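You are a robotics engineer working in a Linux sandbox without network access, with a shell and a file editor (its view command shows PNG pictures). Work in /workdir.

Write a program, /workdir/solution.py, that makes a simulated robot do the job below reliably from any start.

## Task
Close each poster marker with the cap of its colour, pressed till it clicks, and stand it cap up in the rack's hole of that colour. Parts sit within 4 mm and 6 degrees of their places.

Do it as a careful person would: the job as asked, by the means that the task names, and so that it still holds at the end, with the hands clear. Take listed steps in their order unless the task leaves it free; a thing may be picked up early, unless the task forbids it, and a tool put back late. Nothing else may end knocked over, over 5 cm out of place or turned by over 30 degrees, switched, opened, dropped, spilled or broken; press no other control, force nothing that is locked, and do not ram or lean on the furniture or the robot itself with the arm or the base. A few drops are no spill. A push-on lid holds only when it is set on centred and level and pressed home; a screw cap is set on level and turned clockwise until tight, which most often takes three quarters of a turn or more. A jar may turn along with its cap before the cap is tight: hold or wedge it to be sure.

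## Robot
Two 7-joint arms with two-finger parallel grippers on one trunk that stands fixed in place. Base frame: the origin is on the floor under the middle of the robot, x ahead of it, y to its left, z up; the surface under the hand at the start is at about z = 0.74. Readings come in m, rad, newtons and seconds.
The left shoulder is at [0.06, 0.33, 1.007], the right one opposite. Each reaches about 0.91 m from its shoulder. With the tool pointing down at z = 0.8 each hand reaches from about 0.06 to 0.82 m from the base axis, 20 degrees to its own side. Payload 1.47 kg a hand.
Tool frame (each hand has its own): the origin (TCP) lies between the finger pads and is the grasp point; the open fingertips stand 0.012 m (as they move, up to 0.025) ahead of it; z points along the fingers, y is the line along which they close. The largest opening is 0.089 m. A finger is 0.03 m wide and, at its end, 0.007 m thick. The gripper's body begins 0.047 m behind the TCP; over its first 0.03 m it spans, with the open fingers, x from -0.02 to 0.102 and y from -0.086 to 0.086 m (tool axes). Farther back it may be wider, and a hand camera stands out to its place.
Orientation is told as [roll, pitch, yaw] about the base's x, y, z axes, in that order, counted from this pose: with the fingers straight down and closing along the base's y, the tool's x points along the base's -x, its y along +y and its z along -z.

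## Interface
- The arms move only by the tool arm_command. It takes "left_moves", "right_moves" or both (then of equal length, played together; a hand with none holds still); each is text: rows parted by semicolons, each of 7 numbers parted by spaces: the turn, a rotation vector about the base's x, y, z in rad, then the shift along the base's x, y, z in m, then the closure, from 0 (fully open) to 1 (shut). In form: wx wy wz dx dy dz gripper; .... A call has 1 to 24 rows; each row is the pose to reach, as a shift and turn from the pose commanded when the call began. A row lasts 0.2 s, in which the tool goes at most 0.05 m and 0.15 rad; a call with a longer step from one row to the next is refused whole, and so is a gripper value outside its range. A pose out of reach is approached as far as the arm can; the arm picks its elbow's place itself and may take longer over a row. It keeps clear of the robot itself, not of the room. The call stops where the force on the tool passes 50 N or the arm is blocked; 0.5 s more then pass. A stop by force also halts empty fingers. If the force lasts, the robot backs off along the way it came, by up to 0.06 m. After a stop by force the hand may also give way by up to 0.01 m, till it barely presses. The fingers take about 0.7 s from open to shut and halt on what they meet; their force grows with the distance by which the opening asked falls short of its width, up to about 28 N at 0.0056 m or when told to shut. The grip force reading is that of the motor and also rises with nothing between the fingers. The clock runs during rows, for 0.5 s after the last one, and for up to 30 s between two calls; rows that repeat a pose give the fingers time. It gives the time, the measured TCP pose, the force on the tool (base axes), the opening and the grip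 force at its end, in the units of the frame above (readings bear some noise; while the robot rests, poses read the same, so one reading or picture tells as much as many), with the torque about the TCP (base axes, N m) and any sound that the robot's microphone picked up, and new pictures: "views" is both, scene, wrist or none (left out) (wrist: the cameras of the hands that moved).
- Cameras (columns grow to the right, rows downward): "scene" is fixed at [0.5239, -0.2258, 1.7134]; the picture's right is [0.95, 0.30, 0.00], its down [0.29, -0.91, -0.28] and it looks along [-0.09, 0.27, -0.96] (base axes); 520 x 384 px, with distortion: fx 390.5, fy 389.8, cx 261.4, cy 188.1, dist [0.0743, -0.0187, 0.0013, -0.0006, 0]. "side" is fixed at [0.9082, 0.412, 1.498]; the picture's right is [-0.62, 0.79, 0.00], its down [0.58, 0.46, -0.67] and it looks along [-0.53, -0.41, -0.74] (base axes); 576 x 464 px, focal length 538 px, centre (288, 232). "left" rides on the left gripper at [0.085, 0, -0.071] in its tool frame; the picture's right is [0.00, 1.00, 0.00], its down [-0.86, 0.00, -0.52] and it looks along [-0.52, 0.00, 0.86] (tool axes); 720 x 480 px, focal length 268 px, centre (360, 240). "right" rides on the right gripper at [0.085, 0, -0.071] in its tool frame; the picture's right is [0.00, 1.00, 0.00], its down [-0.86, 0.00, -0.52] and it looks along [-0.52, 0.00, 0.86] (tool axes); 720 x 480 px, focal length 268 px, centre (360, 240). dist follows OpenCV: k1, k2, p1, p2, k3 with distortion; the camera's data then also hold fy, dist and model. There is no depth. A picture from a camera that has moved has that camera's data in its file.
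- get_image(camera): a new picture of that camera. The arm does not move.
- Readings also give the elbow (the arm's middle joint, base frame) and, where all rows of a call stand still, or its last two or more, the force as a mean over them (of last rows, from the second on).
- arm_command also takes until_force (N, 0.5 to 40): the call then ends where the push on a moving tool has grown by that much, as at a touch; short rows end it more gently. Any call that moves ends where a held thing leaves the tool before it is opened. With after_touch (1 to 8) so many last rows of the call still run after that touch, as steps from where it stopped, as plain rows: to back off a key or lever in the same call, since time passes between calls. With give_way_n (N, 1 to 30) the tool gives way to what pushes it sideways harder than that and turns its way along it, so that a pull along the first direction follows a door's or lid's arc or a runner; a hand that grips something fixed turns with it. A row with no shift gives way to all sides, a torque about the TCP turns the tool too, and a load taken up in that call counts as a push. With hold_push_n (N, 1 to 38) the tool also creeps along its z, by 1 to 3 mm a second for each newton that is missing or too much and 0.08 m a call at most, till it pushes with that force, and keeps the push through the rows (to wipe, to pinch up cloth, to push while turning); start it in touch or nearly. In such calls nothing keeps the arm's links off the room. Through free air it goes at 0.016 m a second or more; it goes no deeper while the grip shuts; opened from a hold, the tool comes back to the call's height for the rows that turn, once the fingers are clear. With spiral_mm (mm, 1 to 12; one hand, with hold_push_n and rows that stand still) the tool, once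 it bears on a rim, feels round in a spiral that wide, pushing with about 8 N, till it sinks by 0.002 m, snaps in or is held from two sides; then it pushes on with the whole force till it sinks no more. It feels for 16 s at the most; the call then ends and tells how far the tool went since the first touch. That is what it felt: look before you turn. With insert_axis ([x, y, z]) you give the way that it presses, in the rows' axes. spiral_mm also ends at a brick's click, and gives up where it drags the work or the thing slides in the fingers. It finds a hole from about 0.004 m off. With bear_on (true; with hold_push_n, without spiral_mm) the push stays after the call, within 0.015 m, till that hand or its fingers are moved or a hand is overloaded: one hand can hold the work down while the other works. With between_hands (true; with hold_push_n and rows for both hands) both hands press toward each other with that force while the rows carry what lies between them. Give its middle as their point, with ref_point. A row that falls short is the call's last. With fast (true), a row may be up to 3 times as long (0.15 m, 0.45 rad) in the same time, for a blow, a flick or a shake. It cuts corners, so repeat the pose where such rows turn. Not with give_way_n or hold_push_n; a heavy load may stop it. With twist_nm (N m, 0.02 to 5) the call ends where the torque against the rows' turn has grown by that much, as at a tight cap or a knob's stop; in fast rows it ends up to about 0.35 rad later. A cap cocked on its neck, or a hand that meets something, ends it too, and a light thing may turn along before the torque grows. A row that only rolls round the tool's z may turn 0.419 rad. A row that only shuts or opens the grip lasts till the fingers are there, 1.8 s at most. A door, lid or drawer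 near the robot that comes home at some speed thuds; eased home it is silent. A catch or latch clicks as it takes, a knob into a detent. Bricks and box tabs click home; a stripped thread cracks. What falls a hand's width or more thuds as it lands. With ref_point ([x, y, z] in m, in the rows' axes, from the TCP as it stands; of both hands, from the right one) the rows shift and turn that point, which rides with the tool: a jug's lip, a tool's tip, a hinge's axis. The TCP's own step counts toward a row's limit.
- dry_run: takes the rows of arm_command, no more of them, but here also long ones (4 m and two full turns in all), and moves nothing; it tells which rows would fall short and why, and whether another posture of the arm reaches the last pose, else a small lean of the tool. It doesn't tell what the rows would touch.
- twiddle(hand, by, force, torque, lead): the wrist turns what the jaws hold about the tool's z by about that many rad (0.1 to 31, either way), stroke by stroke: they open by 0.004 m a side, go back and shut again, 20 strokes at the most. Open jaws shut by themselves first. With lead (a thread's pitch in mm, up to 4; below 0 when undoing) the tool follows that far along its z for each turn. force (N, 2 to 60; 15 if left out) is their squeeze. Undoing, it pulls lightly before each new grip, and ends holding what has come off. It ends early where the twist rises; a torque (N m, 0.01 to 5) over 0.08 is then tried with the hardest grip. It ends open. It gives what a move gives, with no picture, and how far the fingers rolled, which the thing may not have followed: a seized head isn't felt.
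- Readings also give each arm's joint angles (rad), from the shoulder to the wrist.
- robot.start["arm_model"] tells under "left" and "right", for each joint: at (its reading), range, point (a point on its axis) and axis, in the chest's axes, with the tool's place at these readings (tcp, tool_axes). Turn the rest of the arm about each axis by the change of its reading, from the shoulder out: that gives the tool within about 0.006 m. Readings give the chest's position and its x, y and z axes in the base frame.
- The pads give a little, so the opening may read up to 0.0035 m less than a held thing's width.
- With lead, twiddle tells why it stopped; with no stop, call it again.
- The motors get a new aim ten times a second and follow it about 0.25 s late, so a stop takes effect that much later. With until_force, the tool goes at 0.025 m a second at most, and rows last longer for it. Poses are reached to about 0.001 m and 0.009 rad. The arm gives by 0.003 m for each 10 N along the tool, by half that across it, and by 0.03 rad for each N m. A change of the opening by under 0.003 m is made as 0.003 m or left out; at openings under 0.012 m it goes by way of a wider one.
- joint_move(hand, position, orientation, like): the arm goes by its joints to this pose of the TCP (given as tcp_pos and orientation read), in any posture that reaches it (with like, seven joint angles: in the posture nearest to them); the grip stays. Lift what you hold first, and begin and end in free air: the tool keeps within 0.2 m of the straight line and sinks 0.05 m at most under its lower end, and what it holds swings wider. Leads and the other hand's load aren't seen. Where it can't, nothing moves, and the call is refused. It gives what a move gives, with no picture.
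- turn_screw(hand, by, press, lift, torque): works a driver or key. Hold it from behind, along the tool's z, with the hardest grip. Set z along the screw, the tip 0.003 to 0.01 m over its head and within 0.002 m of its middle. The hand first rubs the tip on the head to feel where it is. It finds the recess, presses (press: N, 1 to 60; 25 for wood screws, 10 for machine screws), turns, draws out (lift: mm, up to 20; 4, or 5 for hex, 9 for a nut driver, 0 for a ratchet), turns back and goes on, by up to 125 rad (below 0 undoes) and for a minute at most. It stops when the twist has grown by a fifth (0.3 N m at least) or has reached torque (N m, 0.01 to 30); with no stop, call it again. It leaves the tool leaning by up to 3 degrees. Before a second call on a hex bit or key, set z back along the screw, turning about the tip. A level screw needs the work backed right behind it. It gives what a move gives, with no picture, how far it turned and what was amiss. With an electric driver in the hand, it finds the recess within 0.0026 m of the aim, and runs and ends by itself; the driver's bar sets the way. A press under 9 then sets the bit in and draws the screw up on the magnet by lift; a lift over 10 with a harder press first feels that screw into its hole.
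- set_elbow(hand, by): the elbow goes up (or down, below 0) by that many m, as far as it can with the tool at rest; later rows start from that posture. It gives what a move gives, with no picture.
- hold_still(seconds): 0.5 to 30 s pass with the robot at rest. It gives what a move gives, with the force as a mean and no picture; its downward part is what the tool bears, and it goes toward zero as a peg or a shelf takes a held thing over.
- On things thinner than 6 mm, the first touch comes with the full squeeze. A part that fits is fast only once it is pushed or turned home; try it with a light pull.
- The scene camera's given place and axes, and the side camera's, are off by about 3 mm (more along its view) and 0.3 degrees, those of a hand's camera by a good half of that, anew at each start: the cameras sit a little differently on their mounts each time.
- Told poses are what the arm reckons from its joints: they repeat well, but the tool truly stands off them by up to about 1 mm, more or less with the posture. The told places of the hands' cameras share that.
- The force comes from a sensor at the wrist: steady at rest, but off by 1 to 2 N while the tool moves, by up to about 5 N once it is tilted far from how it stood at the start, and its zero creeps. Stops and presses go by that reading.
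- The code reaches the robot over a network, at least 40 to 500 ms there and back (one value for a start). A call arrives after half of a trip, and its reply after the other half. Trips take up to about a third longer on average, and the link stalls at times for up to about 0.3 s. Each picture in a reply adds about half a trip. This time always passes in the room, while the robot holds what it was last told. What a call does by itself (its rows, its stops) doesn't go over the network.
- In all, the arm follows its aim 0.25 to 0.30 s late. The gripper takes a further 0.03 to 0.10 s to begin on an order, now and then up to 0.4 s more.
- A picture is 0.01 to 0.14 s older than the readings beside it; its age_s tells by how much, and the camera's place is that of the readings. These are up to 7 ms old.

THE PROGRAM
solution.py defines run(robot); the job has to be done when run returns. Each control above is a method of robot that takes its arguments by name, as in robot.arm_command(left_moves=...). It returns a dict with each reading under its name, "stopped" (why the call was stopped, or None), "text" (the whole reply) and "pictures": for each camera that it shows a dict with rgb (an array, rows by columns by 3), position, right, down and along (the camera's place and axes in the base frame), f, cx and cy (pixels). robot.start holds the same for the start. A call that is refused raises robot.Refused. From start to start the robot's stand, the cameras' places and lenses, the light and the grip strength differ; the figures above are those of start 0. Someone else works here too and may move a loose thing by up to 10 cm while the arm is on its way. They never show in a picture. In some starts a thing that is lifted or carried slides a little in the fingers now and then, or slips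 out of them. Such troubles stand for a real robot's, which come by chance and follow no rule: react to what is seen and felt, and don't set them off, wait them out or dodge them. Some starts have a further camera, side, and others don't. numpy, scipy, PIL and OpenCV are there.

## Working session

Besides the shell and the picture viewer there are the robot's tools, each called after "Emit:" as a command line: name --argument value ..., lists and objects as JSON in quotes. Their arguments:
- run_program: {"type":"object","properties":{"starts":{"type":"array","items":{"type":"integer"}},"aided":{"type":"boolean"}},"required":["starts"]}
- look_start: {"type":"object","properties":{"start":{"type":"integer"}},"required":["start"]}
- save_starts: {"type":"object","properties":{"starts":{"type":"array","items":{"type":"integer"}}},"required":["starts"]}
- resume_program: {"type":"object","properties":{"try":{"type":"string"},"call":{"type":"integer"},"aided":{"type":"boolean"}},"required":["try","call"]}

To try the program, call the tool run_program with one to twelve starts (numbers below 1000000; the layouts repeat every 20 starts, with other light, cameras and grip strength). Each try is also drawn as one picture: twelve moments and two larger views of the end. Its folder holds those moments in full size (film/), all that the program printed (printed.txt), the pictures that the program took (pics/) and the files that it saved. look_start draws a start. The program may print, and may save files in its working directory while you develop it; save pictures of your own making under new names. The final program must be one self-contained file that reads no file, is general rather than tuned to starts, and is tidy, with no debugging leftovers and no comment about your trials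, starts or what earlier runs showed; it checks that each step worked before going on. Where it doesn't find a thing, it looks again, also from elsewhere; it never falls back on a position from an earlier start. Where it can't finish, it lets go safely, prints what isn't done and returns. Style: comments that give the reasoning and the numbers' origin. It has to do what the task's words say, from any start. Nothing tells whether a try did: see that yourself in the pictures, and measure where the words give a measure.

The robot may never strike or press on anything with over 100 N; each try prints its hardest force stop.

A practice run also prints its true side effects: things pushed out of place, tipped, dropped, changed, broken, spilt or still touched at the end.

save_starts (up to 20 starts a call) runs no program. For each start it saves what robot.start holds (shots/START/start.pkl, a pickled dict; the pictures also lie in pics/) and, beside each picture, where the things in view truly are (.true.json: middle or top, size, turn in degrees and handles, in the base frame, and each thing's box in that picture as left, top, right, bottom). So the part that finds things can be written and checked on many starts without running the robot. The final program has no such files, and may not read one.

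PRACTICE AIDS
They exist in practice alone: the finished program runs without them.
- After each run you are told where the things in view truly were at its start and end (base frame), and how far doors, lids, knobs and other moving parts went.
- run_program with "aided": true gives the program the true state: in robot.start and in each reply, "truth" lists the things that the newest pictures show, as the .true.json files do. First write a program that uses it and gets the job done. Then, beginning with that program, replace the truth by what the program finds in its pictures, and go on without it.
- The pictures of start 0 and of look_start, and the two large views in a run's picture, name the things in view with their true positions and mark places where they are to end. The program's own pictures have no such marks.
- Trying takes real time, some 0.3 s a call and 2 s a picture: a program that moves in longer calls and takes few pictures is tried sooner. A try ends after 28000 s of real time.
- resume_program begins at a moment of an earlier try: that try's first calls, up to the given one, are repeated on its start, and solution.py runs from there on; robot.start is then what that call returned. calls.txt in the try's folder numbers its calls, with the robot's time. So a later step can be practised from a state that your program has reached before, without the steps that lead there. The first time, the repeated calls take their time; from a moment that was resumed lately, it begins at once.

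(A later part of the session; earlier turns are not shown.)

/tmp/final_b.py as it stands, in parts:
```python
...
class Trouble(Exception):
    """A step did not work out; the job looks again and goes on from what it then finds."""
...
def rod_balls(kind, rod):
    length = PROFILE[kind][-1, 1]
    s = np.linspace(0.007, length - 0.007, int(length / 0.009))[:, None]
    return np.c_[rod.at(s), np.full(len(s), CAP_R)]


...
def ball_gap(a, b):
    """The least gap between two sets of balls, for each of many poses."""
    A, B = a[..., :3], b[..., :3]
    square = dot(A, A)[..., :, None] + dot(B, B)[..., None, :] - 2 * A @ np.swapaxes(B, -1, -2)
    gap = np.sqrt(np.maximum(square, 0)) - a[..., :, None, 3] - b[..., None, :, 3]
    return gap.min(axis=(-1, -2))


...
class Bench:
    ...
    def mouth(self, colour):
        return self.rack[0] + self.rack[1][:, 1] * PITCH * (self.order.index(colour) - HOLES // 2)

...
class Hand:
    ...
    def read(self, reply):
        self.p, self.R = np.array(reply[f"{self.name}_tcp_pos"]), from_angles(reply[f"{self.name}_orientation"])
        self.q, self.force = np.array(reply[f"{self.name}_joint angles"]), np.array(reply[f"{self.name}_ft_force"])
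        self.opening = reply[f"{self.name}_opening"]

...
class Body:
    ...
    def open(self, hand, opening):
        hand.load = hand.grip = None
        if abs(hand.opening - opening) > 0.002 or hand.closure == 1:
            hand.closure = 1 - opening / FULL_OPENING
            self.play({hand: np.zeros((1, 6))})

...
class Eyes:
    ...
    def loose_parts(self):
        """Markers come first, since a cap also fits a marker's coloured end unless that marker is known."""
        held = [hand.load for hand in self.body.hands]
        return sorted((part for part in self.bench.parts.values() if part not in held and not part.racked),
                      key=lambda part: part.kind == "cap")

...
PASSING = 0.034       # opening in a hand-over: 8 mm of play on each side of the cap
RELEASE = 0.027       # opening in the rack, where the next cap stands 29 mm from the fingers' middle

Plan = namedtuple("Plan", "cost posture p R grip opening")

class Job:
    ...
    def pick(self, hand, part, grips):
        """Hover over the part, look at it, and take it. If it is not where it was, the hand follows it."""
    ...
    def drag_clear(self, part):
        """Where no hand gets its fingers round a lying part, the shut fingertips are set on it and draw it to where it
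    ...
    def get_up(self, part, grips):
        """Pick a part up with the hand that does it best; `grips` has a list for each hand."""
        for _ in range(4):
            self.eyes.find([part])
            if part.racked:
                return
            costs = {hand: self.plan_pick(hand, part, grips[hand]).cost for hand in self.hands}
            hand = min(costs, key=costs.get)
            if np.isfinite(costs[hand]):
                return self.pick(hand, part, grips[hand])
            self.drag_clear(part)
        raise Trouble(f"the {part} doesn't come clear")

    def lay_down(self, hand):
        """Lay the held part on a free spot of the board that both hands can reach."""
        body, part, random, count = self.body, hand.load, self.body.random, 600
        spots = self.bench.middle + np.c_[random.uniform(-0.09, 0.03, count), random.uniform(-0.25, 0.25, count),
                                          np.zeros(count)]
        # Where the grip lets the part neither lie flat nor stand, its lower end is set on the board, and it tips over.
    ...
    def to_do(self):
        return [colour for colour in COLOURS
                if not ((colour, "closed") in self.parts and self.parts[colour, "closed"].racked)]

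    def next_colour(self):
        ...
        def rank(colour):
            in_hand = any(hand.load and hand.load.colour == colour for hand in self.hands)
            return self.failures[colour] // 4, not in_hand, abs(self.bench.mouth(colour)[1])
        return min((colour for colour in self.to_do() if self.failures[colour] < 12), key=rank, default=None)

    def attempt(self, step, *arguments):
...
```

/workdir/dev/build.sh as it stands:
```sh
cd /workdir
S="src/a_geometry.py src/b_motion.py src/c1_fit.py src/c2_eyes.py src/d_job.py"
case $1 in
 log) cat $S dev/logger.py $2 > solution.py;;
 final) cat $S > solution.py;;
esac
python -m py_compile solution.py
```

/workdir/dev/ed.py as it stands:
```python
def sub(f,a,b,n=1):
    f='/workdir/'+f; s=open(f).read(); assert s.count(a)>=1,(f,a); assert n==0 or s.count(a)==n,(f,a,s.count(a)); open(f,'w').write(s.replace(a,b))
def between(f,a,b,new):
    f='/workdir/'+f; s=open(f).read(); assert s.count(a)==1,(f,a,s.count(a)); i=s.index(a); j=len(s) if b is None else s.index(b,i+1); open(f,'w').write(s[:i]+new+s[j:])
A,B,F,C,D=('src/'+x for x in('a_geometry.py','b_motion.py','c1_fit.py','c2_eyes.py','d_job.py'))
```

Emit:
run_program --starts '[151,252,353,454,555,656,757,858,959,1060,1161,1268]'

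```text
start 151: the program ran to its end; ended at 688 s after 517 calls; force stops 0; side effects: none; picture: runs/026_start151/film.png
truly, at the start (base frame, m): red poster marker middle [0.544, -0.319, 0.757], turned 90.0 degrees; orange poster marker middle [0.544, 0.156, 0.757], turned 90.0 degrees; yellow poster marker middle [0.544, -0.219, 0.757], turned 90.0 degrees; green poster marker middle [0.544, 0.248, 0.757], turned 90.0 degrees; blue poster marker middle [0.544, 0.11, 0.757], turned 90.0 degrees; purple poster marker middle [0.526, -0.269, 0.757], turned 90.0 degrees; black poster marker middle [0.526, 0.202, 0.757], turned 90.0 degrees; red poster marker cap middle [0.49, -0.014, 0.766], turned 90.0 degrees; orange poster marker cap middle [0.545, -0.122, 0.766], turned 90.0 degrees; yellow poster marker cap middle [0.545, 0.022, 0.766], turned 90.0 degrees; green poster marker cap middle [0.49, -0.086, 0.766], turned 90.0 degrees; blue poster marker cap middle [0.49, -0.158, 0.766], turned 90.0 degrees; purple poster marker cap middle [0.49, 0.058, 0.766], turned 90.0 degrees; black poster marker cap middle [0.545, -0.05, 0.766], turned 90.0 degrees; marker work board middle [0.59, -0.05, 0.746], turned -90.0 degrees; marker rack middle [0.678, -0.05, 0.772], turned -90.0 degrees
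truly, at the end (base frame, m): red poster marker middle [0.685, 0.065, 0.825], turned 73.0 degrees; orange poster marker middle [0.685, 0.027, 0.825], turned -5.0 degrees; yellow poster marker middle [0.684, -0.011, 0.825], turned 176.0 degrees; green poster marker middle [0.685, -0.049, 0.825], turned 173.0 degrees; blue poster marker middle [0.685, -0.088, 0.825], turned -18.0 degrees; purple poster marker middle [0.684, -0.125, 0.825], turned -2.0 degrees; black poster marker middle [0.685, -0.163, 0.825], turned -58.0 degrees; red poster marker cap middle [0.685, 0.065, 0.882], turned 34.0 degrees; orange poster marker cap middle [0.685, 0.027, 0.882], turned 106.0 degrees; yellow poster marker cap middle [0.684, -0.011, 0.882], turned 74.0 degrees; green poster marker cap middle [0.685, -0.049, 0.882], turned -165.0 degrees; blue poster marker cap middle [0.685, -0.088, 0.882], turned 95.0 degrees; purple poster marker cap middle [0.684, -0.125, 0.882], turned 64.0 degrees; black poster marker cap middle [0.685, -0.163, 0.882], turned 96.0 degrees
All markers are closed and stand in the rack.

start 252: the program ran to its end; ended at 1291 s after 768 calls; force stops 0; side effects: none; picture: runs/026_start252/film.png
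truly, at the start (base frame, m): red poster marker middle [0.544, -0.219, 0.757], turned 90.0 degrees; orange poster marker middle [0.544, 0.256, 0.757], turned 90.0 degrees; yellow poster marker middle [0.544, -0.119, 0.757], turned 90.0 degrees; green poster marker middle [0.544, 0.348, 0.757], turned 90.0 degrees; blue poster marker middle [0.544, 0.21, 0.757], turned 90.0 degrees; purple poster marker middle [0.526, -0.169, 0.757], turned 90.0 degrees; black poster marker middle [0.526, 0.302, 0.757], turned 90.0 degrees; red poster marker cap middle [0.49, 0.086, 0.766], turned 90.0 degrees; orange poster marker cap middle [0.545, -0.022, 0.766], turned 90.0 degrees; yellow poster marker cap middle [0.545, 0.122, 0.766], turned 90.0 degrees; green poster marker cap middle [0.49, 0.014, 0.766], turned 90.0 degrees; blue poster marker cap middle [0.49, -0.058, 0.766], turned 90.0 degrees; purple poster marker cap middle [0.49, 0.158, 0.766], turned 90.0 degrees; black poster marker cap middle [0.545, 0.05, 0.766], turned 90.0 degrees; marker work board middle [0.59, 0.05, 0.746], turned -90.0 degrees; marker rack middle [0.678, 0.05, 0.772], turned -90.0 degrees
truly, at the end (base frame, m): red poster marker middle [0.685, 0.164, 0.825], turned -116.0 degrees; orange poster marker middle [0.685, 0.127, 0.825], turned -160.0 degrees; yellow poster marker middle [0.685, 0.089, 0.825], turned -140.0 degrees; green poster marker middle [0.684, 0.051, 0.825], turned -7.0 degrees; blue poster marker middle [0.684, 0.013, 0.825], turned 72.0 degrees; purple poster marker middle [0.685, -0.025, 0.825], turned -169.0 degrees; black poster marker middle [0.685, -0.063, 0.825], turned 179.0 degrees; red poster marker cap middle [0.685, 0.164, 0.882], turned 124.0 degrees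; orange poster marker cap middle [0.685, 0.127, 0.882], turned 99.0 degrees; yellow poster marker cap middle [0.685, 0.089, 0.882], turned 122.0 degrees; green poster marker cap middle [0.684, 0.051, 0.882], turned 90.0 degrees; blue poster marker cap middle [0.684, 0.013, 0.882], turned -78.0 degrees; purple poster marker cap middle [0.685, -0.025, 0.882], turned -150.0 degrees; black poster marker cap middle [0.685, -0.063, 0.882], turned 80.0 degrees
Setback: the blue cap slipped out of the fingers.
Setback: the blue cap doesn't come clear.
Setback: the blue cap doesn't come clear.
Setback: the blue cap doesn't come clear.
Setback: the orange marker slipped out of the fingers.
All markers are closed and stand in the rack.

start 353: the program ran to its end; ended at 775 s after 564 calls; force stops 0; side effects: none; picture: runs/026_start353/film.png
truly, at the start (base frame, m): red poster marker middle [0.644, -0.219, 0.757], turned 90.0 degrees; orange poster marker middle [0.644, 0.256, 0.757], turned 90.0 degrees; yellow poster marker middle [0.644, -0.119, 0.757], turned 90.0 degrees; green poster marker middle [0.644, 0.348, 0.757], turned 90.0 degrees; blue poster marker middle [0.644, 0.21, 0.757], turned 90.0 degrees; purple poster marker middle [0.626, -0.169, 0.757], turned 90.0 degrees; black poster marker middle [0.626, 0.302, 0.757], turned 90.0 degrees; red poster marker cap middle [0.59, 0.086, 0.766], turned 90.0 degrees; orange poster marker cap middle [0.645, -0.022, 0.766], turned 90.0 degrees; yellow poster marker cap middle [0.645, 0.122, 0.766], turned 90.0 degrees; green poster marker cap middle [0.59, 0.014, 0.766], turned 90.0 degrees; blue poster marker cap middle [0.59, -0.058, 0.766], turned 90.0 degrees; purple poster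 marker cap middle [0.59, 0.158, 0.766], turned 90.0 degrees; black poster marker cap middle [0.645, 0.05, 0.766], turned 90.0 degrees
truly, at the end (base frame, m): red poster marker middle [0.784, 0.163, 0.825], turned 178.0 degrees; orange poster marker middle [0.784, 0.127, 0.825], turned -10.0 degrees; yellow poster marker middle [0.784, 0.087, 0.825], turned 131.0 degrees; green poster marker middle [0.784, 0.05, 0.825], turned -7.0 degrees; blue poster marker middle [0.785, 0.012, 0.825], turned -5.0 degrees; purple poster marker middle [0.785, -0.027, 0.825], turned 6.0 degrees; black poster marker middle [0.785, -0.064, 0.825], turned 38.0 degrees; red poster marker cap middle [0.784, 0.163, 0.882], turned 84.0 degrees; orange poster marker cap middle [0.784, 0.127, 0.882], turned 24.0 degrees; yellow poster marker cap middle [0.784, 0.087, 0.882], turned 96.0 degrees; green poster marker cap middle [0.784, 0.05, 0.882], turned 89.0 degrees; blue poster marker cap middle [0.785, 0.012, 0.882], turned 150.0 degrees; purple poster marker cap middle [0.785, -0.027, 0.882], turned -135.0 degrees; black poster marker cap middle [0.785, -0.064, 0.882], turned 117.0 degrees
All markers are closed and stand in the rack.

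start 454: the program ran to its end; ended at 810 s after 562 calls; force stops 0; side effects: none; picture: runs/026_start454/film.png
truly, at the start (base frame, m): red poster marker middle [0.594, -0.219, 0.757], turned 90.0 degrees; orange poster marker middle [0.594, 0.256, 0.757], turned 90.0 degrees; yellow poster marker middle [0.594, -0.119, 0.757], turned 90.0 degrees; green poster marker middle [0.594, 0.348, 0.757], turned 90.0 degrees; blue poster marker middle [0.594, 0.21, 0.757], turned 90.0 degrees; purple poster marker middle [0.576, -0.169, 0.757], turned 90.0 degrees; black poster marker middle [0.576, 0.302, 0.757], turned 90.0 degrees; red poster marker cap middle [0.54, 0.086, 0.766], turned 90.0 degrees; orange poster marker cap middle [0.595, -0.022, 0.766], turned 90.0 degrees; yellow poster marker cap middle [0.595, 0.122, 0.766], turned 90.0 degrees; green poster marker cap middle [0.54, 0.014, 0.766], turned 90.0 degrees; blue poster marker cap middle [0.54, -0.058, 0.766], turned 90.0 degrees; purple poster marker cap middle [0.54, 0.158, 0.766], turned 90.0 degrees; black poster marker cap middle [0.595, 0.05, 0.766], turned 90.0 degrees; marker work board middle [0.64, 0.05, 0.746], turned -90.0 degrees
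truly, at the end (base frame, m): red poster marker middle [0.734, 0.165, 0.825], turned -112.0 degrees; orange poster marker middle [0.734, 0.127, 0.825], turned -11.0 degrees; yellow poster marker middle [0.734, 0.088, 0.825], turned -90.0 degrees; green poster marker middle [0.735, 0.05, 0.825], turned 170.0 degrees; blue poster marker middle [0.734, 0.013, 0.825], turned 46.0 degrees; purple poster marker middle [0.734, -0.025, 0.825], turned 4.0 degrees; black poster marker middle [0.734, -0.063, 0.825], turned -121.0 degrees; red poster marker cap middle [0.734, 0.165, 0.882], turned 154.0 degrees; orange poster marker cap middle [0.734, 0.127, 0.882], turned 105.0 degrees; yellow poster marker cap middle [0.734, 0.088, 0.882], turned -155.0 degrees; green poster marker cap middle [0.735, 0.05, 0.882], turned -90.0 degrees; blue poster marker cap middle [0.734, 0.013, 0.882], turned -85.0 degrees; purple poster marker cap middle [0.734, -0.025, 0.882], turned 46.0 degrees; black poster marker cap middle [0.734, -0.063, 0.882], turned -23.0 degrees
All markers are closed and stand in the rack.

start 555: the program ran to its end; ended at 736 s after 523 calls; force stops 0; side effects: none; picture: runs/026_start555/film.png
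truly, at the start (base frame, m): red poster marker middle [0.544, -0.319, 0.757], turned 90.0 degrees; orange poster marker middle [0.544, 0.156, 0.757], turned 90.0 degrees; yellow poster marker middle [0.544, -0.219, 0.757], turned 90.0 degrees; green poster marker middle [0.544, 0.248, 0.757], turned 90.0 degrees; blue poster marker middle [0.544, 0.11, 0.757], turned 90.0 degrees; purple poster marker middle [0.526, -0.269, 0.757], turned 90.0 degrees; black poster marker middle [0.526, 0.202, 0.757], turned 90.0 degrees; red poster marker cap middle [0.49, -0.014, 0.766], turned 90.0 degrees; orange poster marker cap middle [0.545, -0.122, 0.766], turned 90.0 degrees; yellow poster marker cap middle [0.545, 0.022, 0.766], turned 90.0 degrees; green poster marker cap middle [0.49, -0.086, 0.766], turned 90.0 degrees; blue poster marker cap middle [0.49, -0.158, 0.766], turned 90.0 degrees; purple poster marker cap middle [0.49, 0.058, 0.766], turned 90.0 degrees; black poster marker cap middle [0.545, -0.05, 0.766], turned 90.0 degrees; marker work board middle [0.59, -0.05, 0.746], turned -90.0 degrees; marker rack middle [0.678, -0.05, 0.772], turned -90.0 degrees
truly, at the end (base frame, m): red poster marker middle [0.685, 0.064, 0.825], turned 3.0 degrees; orange poster marker middle [0.684, 0.027, 0.825], turned -4.0 degrees; yellow poster marker middle [0.684, -0.011, 0.825], turned 145.0 degrees; green poster marker middle [0.684, -0.049, 0.825], turned 175.0 degrees; blue poster marker middle [0.685, -0.087, 0.825], turned -79.0 degrees; purple poster marker middle [0.684, -0.126, 0.825], turned -169.0 degrees; black poster marker middle [0.684, -0.164, 0.825], turned -119.0 degrees; red poster marker cap middle [0.685, 0.064, 0.882], turned -35.0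 degrees; orange poster marker cap middle [0.684, 0.027, 0.882], turned 105.0 degrees; yellow poster marker cap middle [0.684, -0.011, 0.882], turned 35.0 degrees; green poster marker cap middle [0.684, -0.049, 0.882], turned -153.0 degrees; blue poster marker cap middle [0.685, -0.087, 0.882], turned 36.0 degrees; purple poster marker cap middle [0.684, -0.126, 0.882], turned -105.0 degrees; black poster marker cap middle [0.684, -0.164, 0.882], turned 35.0 degrees
Setback: the yellow cap slipped out of the fingers.
All markers are closed and stand in the rack.

start 656: the program ran to its end; ended at 879 s after 535 calls; force stops 0; side effects: none; picture: runs/026_start656/film.png
truly, at the start (base frame, m): red poster marker middle [0.544, -0.219, 0.757], turned 90.0 degrees; orange poster marker middle [0.544, 0.256, 0.757], turned 90.0 degrees; yellow poster marker middle [0.544, -0.119, 0.757], turned 90.0 degrees; green poster marker middle [0.544, 0.348, 0.757], turned 90.0 degrees; blue poster marker middle [0.544, 0.21, 0.757], turned 90.0 degrees; purple poster marker middle [0.526, -0.169, 0.757], turned 90.0 degrees; black poster marker middle [0.526, 0.302, 0.757], turned 90.0 degrees; red poster marker cap middle [0.49, 0.086, 0.766], turned 90.0 degrees; orange poster marker cap middle [0.545, -0.022, 0.766], turned 90.0 degrees; yellow poster marker cap middle [0.545, 0.122, 0.766], turned 90.0 degrees; green poster marker cap middle [0.49, 0.014, 0.766], turned 90.0 degrees; blue poster marker cap middle [0.49, -0.058, 0.766], turned 90.0 degrees; purple poster marker cap middle [0.49, 0.158, 0.766], turned 90.0 degrees; black poster marker cap middle [0.545, 0.05, 0.766], turned 90.0 degrees; marker work board middle [0.59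, 0.05, 0.746], turned -90.0 degrees; marker rack middle [0.678, 0.05, 0.772], turned -90.0 degrees
truly, at the end (base frame, m): red poster marker middle [0.684, 0.165, 0.825], turned -110.0 degrees; orange poster marker middle [0.684, 0.126, 0.825], turned -1.0 degrees; yellow poster marker middle [0.685, 0.089, 0.825], turned -118.0 degrees; green poster marker middle [0.684, 0.051, 0.825], turned -7.0 degrees; blue poster marker middle [0.685, 0.013, 0.825], turned 45.0 degrees; purple poster marker middle [0.684, -0.026, 0.825], turned -164.0 degrees; black poster marker middle [0.684, -0.063, 0.825], turned -1.0 degrees; red poster marker cap middle [0.684, 0.165, 0.882], turned 155.0 degrees; orange poster marker cap middle [0.684, 0.126, 0.882], turned 115.0 degrees; yellow poster marker cap middle [0.685, 0.089, 0.882], turned 144.0 degrees; green poster marker cap middle [0.684, 0.051, 0.882], turned 119.0 degrees; blue poster marker cap middle [0.685, 0.013, 0.882], turned -85.0 degrees; purple poster marker cap middle [0.684, -0.026, 0.882], turned -64.0 degrees; black poster marker cap middle [0.684, -0.063, 0.882], turned 79.0 degrees
All markers are closed and stand in the rack.

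start 757: the program ran to its end; ended at 914 s after 597 calls; force stops 0; side effects: none; picture: runs/026_start757/film.png
truly, at the start (base frame, m): red poster marker middle [0.644, -0.219, 0.757], turned 90.0 degrees; orange poster marker middle [0.644, 0.256, 0.757], turned 90.0 degrees; yellow poster marker middle [0.644, -0.119, 0.757], turned 90.0 degrees; green poster marker middle [0.644, 0.348, 0.757], turned 90.0 degrees; blue poster marker middle [0.644, 0.21, 0.757], turned 90.0 degrees; purple poster marker middle [0.626, -0.169, 0.757], turned 90.0 degrees; black poster marker middle [0.626, 0.302, 0.757], turned 90.0 degrees; red poster marker cap middle [0.59, 0.086, 0.766], turned 90.0 degrees; orange poster marker cap middle [0.645, -0.022, 0.766], turned 90.0 degrees; yellow poster marker cap middle [0.645, 0.122, 0.766], turned 90.0 degrees; green poster marker cap middle [0.59, 0.014, 0.766], turned 90.0 degrees; blue poster marker cap middle [0.59, -0.058, 0.766], turned 90.0 degrees; purple poster marker cap middle [0.59, 0.158, 0.766], turned 90.0 degrees; black poster marker cap middle [0.645, 0.05, 0.766], turned 90.0 degrees; marker work board middle [0.69, 0.05, 0.746], turned -90.0 degrees; marker rack middle [0.778, 0.05, 0.772], turned -90.0 degrees
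truly, at the end (base frame, m): red poster marker middle [0.784, 0.164, 0.825], turned 128.0 degrees; orange poster marker middle [0.785, 0.126, 0.825], turned -12.0 degrees; yellow poster marker middle [0.784, 0.088, 0.825], turned 129.0 degrees; green poster marker middle [0.784, 0.05, 0.825], turned -7.0 degrees; blue poster marker middle [0.784, 0.013, 0.825], turned 6.0 degrees; purple poster marker middle [0.784, -0.026, 0.825], turned 6.0 degrees; black poster marker middle [0.784, -0.064, 0.825], turned 39.0 degrees; red poster marker cap middle [0.784, 0.164, 0.882], turned 94.0 degrees; orange poster marker cap middle [0.785, 0.126, 0.882], turned 61.0 degrees; yellow poster marker cap middle [0.784, 0.088, 0.882], turned 95.0 degrees; green poster marker cap middle [0.784, 0.05, 0.882], turned 90.0 degrees; blue poster marker cap middle [0.784, 0.013, 0.882], turned 160.0 degrees; purple poster marker cap middle [0.784, -0.026, 0.882], turned 45.0 degrees; black poster marker cap middle [0.784, -0.064, 0.882], turned 119.0 degrees
All markers are closed and stand in the rack.

start 858: the program ran to its end; ended at 750 s after 551 calls; force stops 0; side effects: none; picture: runs/026_start858/film.png
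truly, at the start (base frame, m): red poster marker middle [0.544, -0.219, 0.757], turned 90.0 degrees; orange poster marker middle [0.544, 0.256, 0.757], turned 90.0 degrees; yellow poster marker middle [0.544, -0.119, 0.757], turned 90.0 degrees; green poster marker middle [0.544, 0.348, 0.757], turned 90.0 degrees; blue poster marker middle [0.544, 0.21, 0.757], turned 90.0 degrees; purple poster marker middle [0.526, -0.169, 0.757], turned 90.0 degrees; black poster marker middle [0.526, 0.302, 0.757], turned 90.0 degrees; red poster marker cap middle [0.49, 0.086, 0.766], turned 90.0 degrees; orange poster marker cap middle [0.545, -0.022, 0.766], turned 90.0 degrees; yellow poster marker cap middle [0.545, 0.122, 0.766], turned 90.0 degrees; green poster marker cap middle [0.49, 0.014, 0.766], turned 90.0 degrees; blue poster marker cap middle [0.49, -0.058, 0.766], turned 90.0 degrees; purple poster marker cap middle [0.49, 0.158, 0.766], turned 90.0 degrees; black poster marker cap middle [0.545, 0.05, 0.766], turned 90.0 degrees; marker work board middle [0.59, 0.05, 0.746], turned -90.0 degrees; marker rack middle [0.678, 0.05, 0.772], turned -90.0 degrees
truly, at the end (base frame, m): red poster marker middle [0.684, 0.165, 0.825], turned 69.0 degrees; orange poster marker middle [0.684, 0.127, 0.825], turned -90.0 degrees; yellow poster marker middle [0.684, 0.088, 0.825], turned 1.0 degrees; green poster marker middle [0.684, 0.051, 0.825], turned -6.0 degrees; blue poster marker middle [0.684, 0.013, 0.825], turned 165.0 degrees; purple poster marker middle [0.684, -0.026, 0.825], turned -165.0 degrees; black poster marker middle [0.684, -0.063, 0.825], turned 178.0 degrees; red poster marker cap middle [0.684, 0.165, 0.882], turned 50.0 degrees; orange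 poster marker cap middle [0.684, 0.127, 0.882], turned 71.0 degrees; yellow poster marker cap middle [0.684, 0.088, 0.882], turned 84.0 degrees; green poster marker cap middle [0.684, 0.051, 0.882], turned 119.0 degrees; blue poster marker cap middle [0.684, 0.013, 0.882], turned -146.0 degrees; purple poster marker cap middle [0.684, -0.026, 0.882], turned -50.0 degrees; black poster marker cap middle [0.684, -0.063, 0.882], turned 80.0 degrees
All markers are closed and stand in the rack.

start 959: the program ran to its end; ended at 985 s after 587 calls; force stops 0; side effects: none; picture: runs/026_start959/film.png
truly, at the start (base frame, m): red poster marker middle [0.644, -0.219, 0.757], turned 90.0 degrees; orange poster marker middle [0.644, 0.256, 0.757], turned 90.0 degrees; yellow poster marker middle [0.644, -0.119, 0.757], turned 90.0 degrees; green poster marker middle [0.644, 0.348, 0.757], turned 90.0 degrees; blue poster marker middle [0.644, 0.21, 0.757], turned 90.0 degrees; purple poster marker middle [0.626, -0.169, 0.757], turned 90.0 degrees; black poster marker middle [0.626, 0.302, 0.757], turned 90.0 degrees; red poster marker cap middle [0.59, 0.086, 0.766], turned 90.0 degrees; orange poster marker cap middle [0.645, -0.022, 0.766], turned 90.0 degrees; yellow poster marker cap middle [0.645, 0.122, 0.766], turned 90.0 degrees; green poster marker cap middle [0.59, 0.014, 0.766], turned 90.0 degrees; blue poster marker cap middle [0.59, -0.058, 0.766], turned 90.0 degrees; purple poster marker cap middle [0.59, 0.158, 0.766], turned 90.0 degrees; black poster marker cap middle [0.645, 0.05, 0.766], turned 90.0 degrees
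truly, at the end (base frame, m): red poster marker middle [0.784, 0.163, 0.825], turned 128.0 degrees; orange poster marker middle [0.784, 0.126, 0.825], turned -11.0 degrees; yellow poster marker middle [0.784, 0.088, 0.825], turned -2.0 degrees; green poster marker middle [0.784, 0.049, 0.825], turned -6.0 degrees; blue poster marker middle [0.784, 0.012, 0.825], turned -4.0 degrees; purple poster marker middle [0.784, -0.027, 0.825], turned 15.0 degrees; black poster marker middle [0.784, -0.064, 0.825], turned -139.0 degrees; red poster marker cap middle [0.784, 0.163, 0.882], turned 94.0 degrees; orange poster marker cap middle [0.784, 0.126, 0.882], turned 45.0 degrees; yellow poster marker cap middle [0.784, 0.088, 0.882], turned -51.0 degrees; green poster marker cap middle [0.784, 0.049, 0.882], turned -90.0 degrees; blue poster marker cap middle [0.784, 0.012, 0.882], turned 150.0 degrees; purple poster marker cap middle [0.784, -0.027, 0.882], turned -125.0 degrees; black poster marker cap middle [0.784, -0.064, 0.882], turned -180.0 degrees
All markers are closed and stand in the rack.

start 1060: the program ran to its end; ended at 891 s after 531 calls; force stops 0; side effects: none; picture: runs/026_start1060/film.png
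truly, at the start (base frame, m): red poster marker middle [0.544, -0.269, 0.757], turned 90.0 degrees; orange poster marker middle [0.544, 0.206, 0.757], turned 90.0 degrees; yellow poster marker middle [0.544, -0.169, 0.757], turned 90.0 degrees; green poster marker middle [0.544, 0.298, 0.757], turned 90.0 degrees; blue poster marker middle [0.544, 0.16, 0.757], turned 90.0 degrees; purple poster marker middle [0.526, -0.219, 0.757], turned 90.0 degrees; black poster marker middle [0.526, 0.252, 0.757], turned 90.0 degrees; red poster marker cap middle [0.49, 0.036, 0.766], turned 90.0 degrees; orange poster marker cap middle [0.545, -0.072, 0.766], turned 90.0 degrees; yellow poster marker cap middle [0.545, 0.072, 0.766], turned 90.0 degrees; green poster marker cap middle [0.49, -0.036, 0.766], turned 90.0 degrees; blue poster marker cap middle [0.49, -0.108, 0.766], turned 90.0 degrees; purple poster marker cap middle [0.49, 0.108, 0.766], turned 90.0 degrees; black poster marker cap middle [0.545, 0.0, 0.766], turned 90.0 degrees; marker work board middle [0.59, 0.0, 0.746], turned -90.0 degrees; marker rack middle [0.678, 0.0, 0.772], turned -90.0 degrees
truly, at the end (base frame, m): red poster marker middle [0.684, 0.115, 0.825], turned 78.0 degrees; orange poster marker middle [0.684, 0.076, 0.825], turned 170.0 degrees; yellow poster marker middle [0.684, 0.038, 0.825], turned 3.0 degrees; green poster marker middle [0.684, 0.001, 0.825], turned 176.0 degrees; blue poster marker middle [0.685, -0.038, 0.825], turned 174.0 degrees; purple poster marker middle [0.684, -0.076, 0.825], turned 160.0 degrees; black poster marker middle [0.684, -0.113, 0.825], turned 161.0 degrees; red poster marker cap middle [0.684, 0.115, 0.882], turned 45.0 degrees; orange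 poster marker cap middle [0.684, 0.076, 0.882], turned -151.0 degrees; yellow poster marker cap middle [0.684, 0.038, 0.882], turned -34.0 degrees; green poster marker cap middle [0.684, 0.001, 0.882], turned -150.0 degrees; blue poster marker cap middle [0.685, -0.038, 0.882], turned -164.0 degrees; purple poster marker cap middle [0.684, -0.076, 0.882], turned -45.0 degrees; black poster marker cap middle [0.683, -0.113, 0.882], turned -29.0 degrees
All markers are closed and stand in the rack.

start 1161: the program ran to its end; ended at 932 s after 611 calls; force stops 0; side effects: none; picture: runs/026_start1161/film.png
truly, at the start (base frame, m): red poster marker middle [0.644, -0.369, 0.757], turned 90.0 degrees; orange poster marker middle [0.644, 0.106, 0.757], turned 90.0 degrees; yellow poster marker middle [0.644, -0.269, 0.757], turned 90.0 degrees; green poster marker middle [0.644, 0.198, 0.757], turned 90.0 degrees; blue poster marker middle [0.644, 0.06, 0.757], turned 90.0 degrees; purple poster marker middle [0.626, -0.319, 0.757], turned 90.0 degrees; black poster marker middle [0.626, 0.152, 0.757], turned 90.0 degrees; red poster marker cap middle [0.59, -0.064, 0.766], turned 90.0 degrees; orange poster marker cap middle [0.645, -0.172, 0.766], turned 90.0 degrees; yellow poster marker cap middle [0.645, -0.028, 0.766], turned 90.0 degrees; green poster marker cap middle [0.59, -0.136, 0.766], turned 90.0 degrees; blue poster marker cap middle [0.59, -0.208, 0.766], turned 90.0 degrees; purple poster marker cap middle [0.59, 0.008, 0.766], turned 90.0 degrees; black poster marker cap middle [0.645, -0.1, 0.766], turned 90.0 degrees; marker work board middle [0.69, -0.1, 0.746], turned -90.0 degrees
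truly, at the end (base frame, m): red poster marker middle [0.784, 0.014, 0.825], turned 175.0 degrees; orange poster marker middle [0.785, -0.023, 0.825], turned 34.0 degrees; yellow poster marker middle [0.784, -0.062, 0.825], turned 0.0 degrees; green poster marker middle [0.785, -0.099, 0.825], turned 160.0 degrees; blue poster marker middle [0.784, -0.137, 0.825], turned 162.0 degrees; purple poster marker middle [0.784, -0.176, 0.825], turned -7.0 degrees; black poster marker middle [0.784, -0.213, 0.825], turned -179.0 degrees; red poster marker cap middle [0.784, 0.014, 0.882], turned 45.0 degrees; orange poster marker cap middle [0.785, -0.023, 0.882], turned -20.0 degrees; yellow poster marker cap middle [0.784, -0.062, 0.882], turned -64.0 degrees; green poster marker cap middle [0.785, -0.099, 0.882], turned 124.0 degrees; blue poster marker cap middle [0.784, -0.137, 0.882], turned 110.0 degrees; purple poster marker cap middle [0.784, -0.176, 0.882], turned 119.0 degrees; black poster marker cap middle [0.784, -0.213, 0.882], turned 50.0 degrees
Setback: the yellow marker slipped out of the fingers.
All markers are closed and stand in the rack.

start 1268: the program ran to its end; ended at 788 s after 583 calls; force stops 0; side effects: none; picture: runs/026_start1268/film.png
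truly, at the start (base frame, m): red poster marker middle [0.644, -0.369, 0.757], turned 90.0 degrees; orange poster marker middle [0.644, 0.106, 0.757], turned 90.0 degrees; yellow poster marker middle [0.644, -0.269, 0.757], turned 90.0 degrees; green poster marker middle [0.644, 0.198, 0.757], turned 90.0 degrees; blue poster marker middle [0.644, 0.06, 0.757], turned 90.0 degrees; purple poster marker middle [0.626, -0.319, 0.757], turned 90.0 degrees; black poster marker middle [0.626, 0.152, 0.757], turned 90.0 degrees; red poster marker cap middle [0.59, -0.064, 0.766], turned 90.0 degrees; orange poster marker cap middle [0.645, -0.172, 0.766], turned 90.0 degrees; yellow poster marker cap middle [0.645, -0.028, 0.766], turned 90.0 degrees; green poster marker cap middle [0.59, -0.136, 0.766], turned 90.0 degrees; blue poster marker cap middle [0.59, -0.208, 0.766], turned 90.0 degrees; purple poster marker cap middle [0.59, 0.008, 0.766], turned 90.0 degrees; black poster marker cap middle [0.645, -0.1, 0.766], turned 90.0 degrees; marker work board middle [0.69, -0.1, 0.746], turned -90.0 degrees; marker rack middle [0.778, -0.1, 0.772], turned -90.0 degrees
truly, at the end (base frame, m): red poster marker middle [0.785, 0.014, 0.825], turned 176.0 degrees; orange poster marker middle [0.785, -0.024, 0.825], turned 35.0 degrees; yellow poster marker middle [0.784, -0.062, 0.825], turned 174.0 degrees; green poster marker middle [0.784, -0.099, 0.825], turned 162.0 degrees; blue poster marker middle [0.784, -0.137, 0.825], turned -18.0 degrees; purple poster marker middle [0.784, -0.176, 0.825], turned 1.0 degrees; black poster marker middle [0.784, -0.213, 0.825], turned 40.0 degrees; red poster marker cap middle [0.785, 0.014, 0.882], turned 45.0 degrees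; orange poster marker cap middle [0.785, -0.024, 0.882], turned -5.0 degrees; yellow poster marker cap middle [0.784, -0.062, 0.882], turned 135.0 degrees; green poster marker cap middle [0.784, -0.099, 0.882], turned 109.0 degrees; blue poster marker cap middle [0.784, -0.137, 0.882], turned 110.0 degrees; purple poster marker cap middle [0.784, -0.176, 0.882], turned -116.0 degrees; black poster marker cap middle [0.784, -0.213, 0.882], turned -89.0 degrees
All markers are closed and stand in the rack.
```

View /workdir/runs/026_start252/film.png

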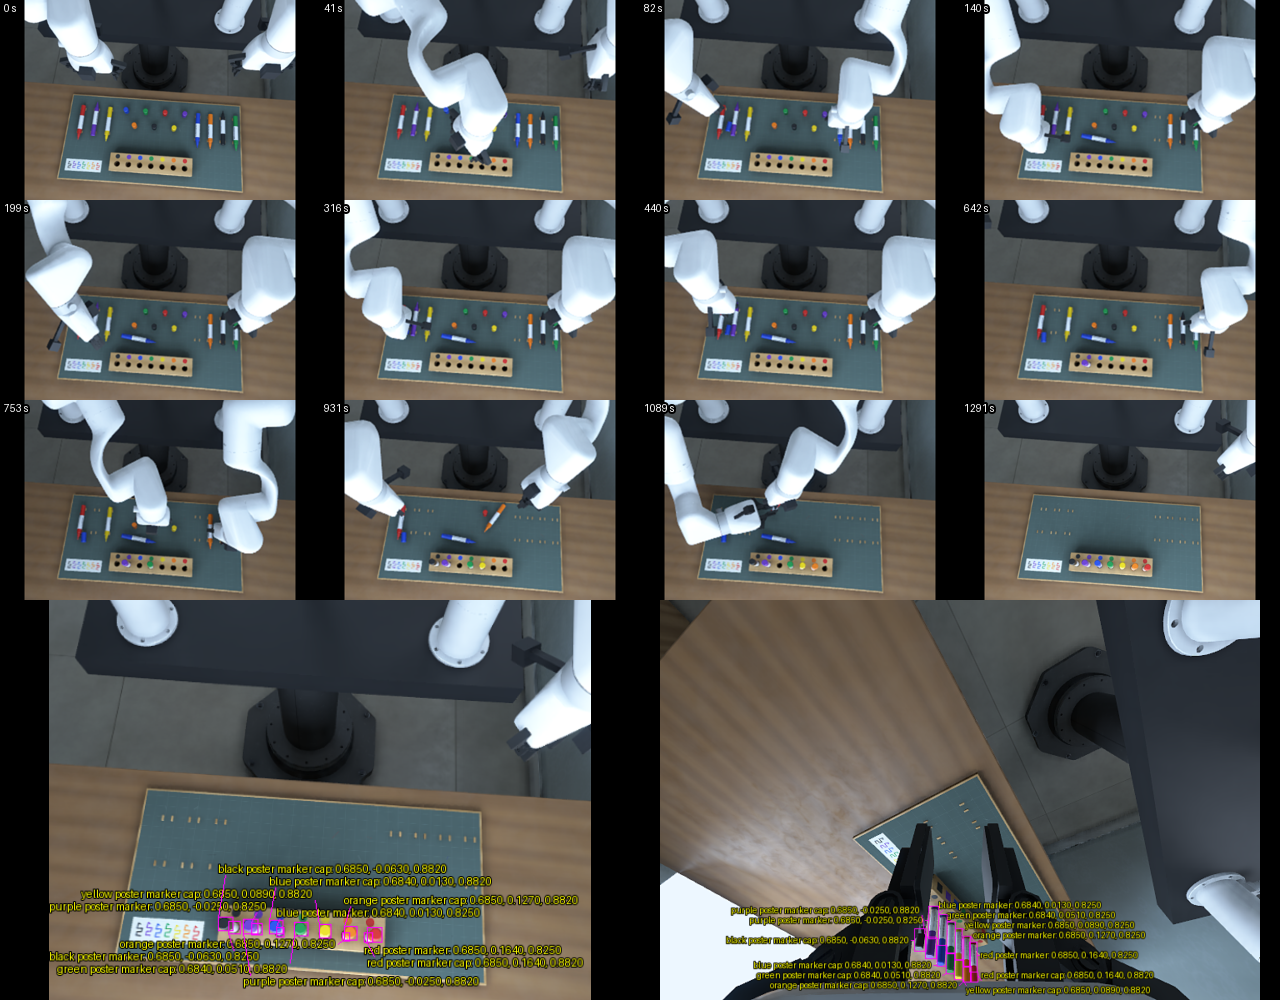

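```bash
cd /workdir; cp /tmp/final_b.py dev/final_b.py; ls runs/026_start252/pics | grep png | head -90 | sed 's/.png//' | tr '\n' ' '
```

```text
000_left 000_right 000_scene 000_side 001_scene 003_left 008_left 011_left 015_left 019_right 024_right 026_right 032_right 036_right 045_left 057_right 061_right 064_right 067_right 082_right 086_right 097_right 101_right 103_right 107_right 118_right 121_right 124_right 127_right 139_right 143_right 145_right 148_right 159_right 162_right 164_right 168_right 179_right 182_right 185_right 188_right 199_right 203_right 205_right 208_right 218_right 221_right 224_right 227_right 237_right 240_right 242_right 245_right 256_right 260_right 262_right 265_right 275_right 278_right 280_right 283_right 294_right 297_right 299_right 303_right 313_left 322_right 336_left 338_right 340_left 341_right 358_left 359_right 371_left 373_left 379_left 384_left 393_right 407_left 408_right 410_left 411_right 428_left 429_right 439_right 441_right 447_right 450_right 460_left 476_left 
```

```bash
cd /workdir; python - <<'EOF'
import cv2,json,numpy as np
T=[]
for n in '067_right 103_right 124_right 145_right 164_right 185_right 205_right 224_right 242_right 262_right 280_right 299_right'.split():
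    im=cv2.imread(f'runs/026_start252/pics/{n}.png'); c=im[130:330,240:480].copy(); cv2.putText(c,n[:3],(2,14),0,.5,(0,255,255)); T.append(c)
cv2.imwrite('/tmp/m.png',np.vstack([np.hstack(T[k:k+4]) for k in (0,4,8)]))
EOF
```

```text
(no output)
```

View /tmp/m.png

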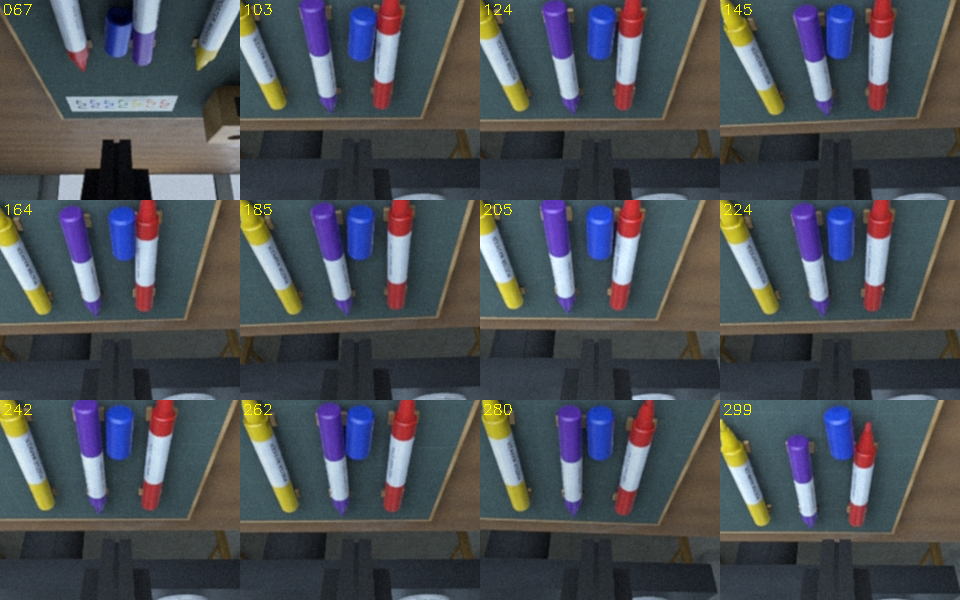

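```bash
cd /workdir; cat > /tmp/e.py <<'EOF'
exec(open('/workdir/dev/ed.py').read())
sub(D,'''RELEASE = 0.027       # opening in the rack, where the next cap stands 29 mm from the fingers' middle
''','''RELEASE = 0.027       # opening in the rack, where the next cap stands 29 mm from the fingers' middle
TRIES = 4             # failures after which a colour gives the others their turn; it has three such turns
''')
sub(D,'''                return self.pick(hand, part, grips[hand])
            self.drag_clear(part)
''','''                return self.pick(hand, part, grips[hand])
            # Neighbours nearer than an open finger needs are better done first than pushed about.
            gaps = [ball_gap(rod_balls(part.kind, part.rod), rod_balls(other.kind, other.rod))
                    for other in self.eyes.loose_parts() if other.rod and other.colour != part.colour]
            if min(gaps, default=1.0) < 0.02 and self.failures[self.colour] < TRIES:
                self.failures[self.colour] = TRIES - 1
                raise Trouble(f"the {part} has to wait till its neighbours are gone")
            self.drag_clear(part)
''')
sub(D,'''            return self.failures[colour] // 4, not in_hand, abs(self.bench.mouth(colour)[1])
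        return min((colour for colour in self.to_do() if self.failures[colour] < 12), key=rank, default=None)
''','''            return self.failures[colour] // TRIES, not in_hand, abs(self.bench.mouth(colour)[1])
        return min((colour for colour in self.to_do() if self.failures[colour] < 3 * TRIES), key=rank, default=None)
''')
EOF
python /tmp/e.py; awk 'length>120' src/*.py; sh dev/build.sh log
```

```text
(no output)
```

Emit:
run_program --starts '[252]' --aided true

```text
start 252: the program ran to its end; ended at 2304 s after 1486 calls; force stops 0; side effects: poster purple/cap on the floor; picture: runs/027_start252/film.png
truly, at the start (base frame, m): red poster marker middle [0.544, -0.219, 0.757], turned 90.0 degrees; orange poster marker middle [0.544, 0.256, 0.757], turned 90.0 degrees; yellow poster marker middle [0.544, -0.119, 0.757], turned 90.0 degrees; green poster marker middle [0.544, 0.348, 0.757], turned 90.0 degrees; blue poster marker middle [0.544, 0.21, 0.757], turned 90.0 degrees; purple poster marker middle [0.526, -0.169, 0.757], turned 90.0 degrees; black poster marker middle [0.526, 0.302, 0.757], turned 90.0 degrees; red poster marker cap middle [0.49, 0.086, 0.766], turned 90.0 degrees; orange poster marker cap middle [0.545, -0.022, 0.766], turned 90.0 degrees; yellow poster marker cap middle [0.545, 0.122, 0.766], turned 90.0 degrees; green poster marker cap middle [0.49, 0.014, 0.766], turned 90.0 degrees; blue poster marker cap middle [0.49, -0.058, 0.766], turned 90.0 degrees; purple poster marker cap middle [0.49, 0.158, 0.766], turned 90.0 degrees; black poster marker cap middle [0.545, 0.05, 0.766], turned 90.0 degrees; marker work board middle [0.59, 0.05, 0.746], turned -90.0 degrees; marker rack middle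 [0.678, 0.05, 0.772], turned -90.0 degrees
truly, at the end (base frame, m): red poster marker middle [0.684, 0.165, 0.825], turned 78.0 degrees; orange poster marker middle [0.685, 0.126, 0.825], turned 2.0 degrees; yellow poster marker middle [0.684, 0.089, 0.825], turned -139.0 degrees; green poster marker middle [0.685, 0.05, 0.825], turned 174.0 degrees; blue poster marker middle [0.684, 0.013, 0.825], turned 44.0 degrees; purple poster marker middle [0.523, -0.066, 0.757], turned -100.0 degrees; black poster marker middle [0.685, -0.063, 0.825], turned -9.0 degrees; red poster marker cap middle [0.684, 0.165, 0.882], turned 135.0 degrees; orange poster marker cap middle [0.685, 0.126, 0.882], turned 119.0 degrees; yellow poster marker cap middle [0.684, 0.089, 0.882], turned 125.0 degrees; green poster marker cap middle [0.685, 0.05, 0.882], turned -180.0 degrees; blue poster marker cap middle [0.684, 0.013, 0.882], turned -86.0 degrees; purple poster marker cap middle [0.254, 0.173, 0.009], turned -102.0 degrees; black poster marker cap middle [0.685, -0.063, 0.882], turned 80.0 degrees
Setback: the purple cap slipped out of the fingers.
Setback: the purple cap can't be found.
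Setback: the purple cap can't be found.
Setback: the left hand can't get at the purple cap.
Setback: the right arm fell short: out of reach.
Setback: the red cap doesn't go on.
Setback: the place of the purple cap doesn't settle.
Setback: the place of the purple cap doesn't settle.
Setback: the place of the purple cap doesn't settle.
Setback: the place of the purple cap doesn't settle.
Setback: the purple cap can't be found.
Setback: the place of the purple cap doesn't settle.
Setback: the place of the purple cap doesn't settle.
Setback: the purple cap can't be found.
Not done: purple.
```

```bash
cd /workdir && ls && ls runs | tail -5 && grep -E "TROUBLE|SHORT|REFUSED|MOVED|END" runs/027_start252/notes.txt | cut -c1-260 | head -60; wc -l src/*.py
```

```text
__pycache__
a.png
all.txt
b.png
dev
pics
runs
shots
solution.py
src
start0
026_start656
026_start757
026_start858
026_start959
027_start252
 182.4 #113 TROUBLE the purple cap slipped out of the fingers
 242.9 #153 TROUBLE the purple cap can't be found
 292.1 #188 TROUBLE the purple cap can't be found
 405.1 #253 TROUBLE the left hand can't get at the purple cap
 416.7 #258 SHORT [0.004 0.003 0.012] [ 0.651  0.426 -0.087  2.065  0.129  0.372 -0.159] time: 416.7|left_tcp_pos: [0.5439, 0.2901, 0.9687]|left_orientation: [0.0, -0.001, 1.566]|left_ft_force: [0.0, 0.0, 0.0]|left_moment: [0.0, 0.01, -0.01]|left_opening: 0.04
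 416.7 #258 TROUBLE the right arm fell short: out of reach
 429.7 #267    MOVED purple poster marker [0.527, -0.047, 0.78] -> [0.523, -0.066, 0.757] -100.0 90
 429.7 #267    MOVED orange poster marker cap [0.545, -0.022, 0.766] -> [0.546, -0.009, 0.766] 95.0 0
 963.9 #627 TROUBLE the red cap doesn't go on
1265.1 #814 TROUBLE the place of the purple cap doesn't settle
1424.7 #916 TROUBLE the place of the purple cap doesn't settle
1581.6 #1019 TROUBLE the place of the purple cap doesn't settle
1753.1 #1132 TROUBLE the place of the purple cap doesn't settle
1878.9 #1209 TROUBLE the purple cap can't be found
2038.5 #1314 TROUBLE the place of the purple cap doesn't settle
2192.3 #1414 TROUBLE the place of the purple cap doesn't settle
2294.9 #1482 TROUBLE the purple cap can't be found
2304.2 #1486 END cpu 187 {'red': 1, 'orange': 0, 'yellow': 0, 'green': 1, 'blue': 0, 'purple': 12, 'black': 0}
   286 src/a_geometry.py
   266 src/b_motion.py
   358 src/c1_fit.py
   377 src/c2_eyes.py
   603 src/d_job.py
  1890 total
```

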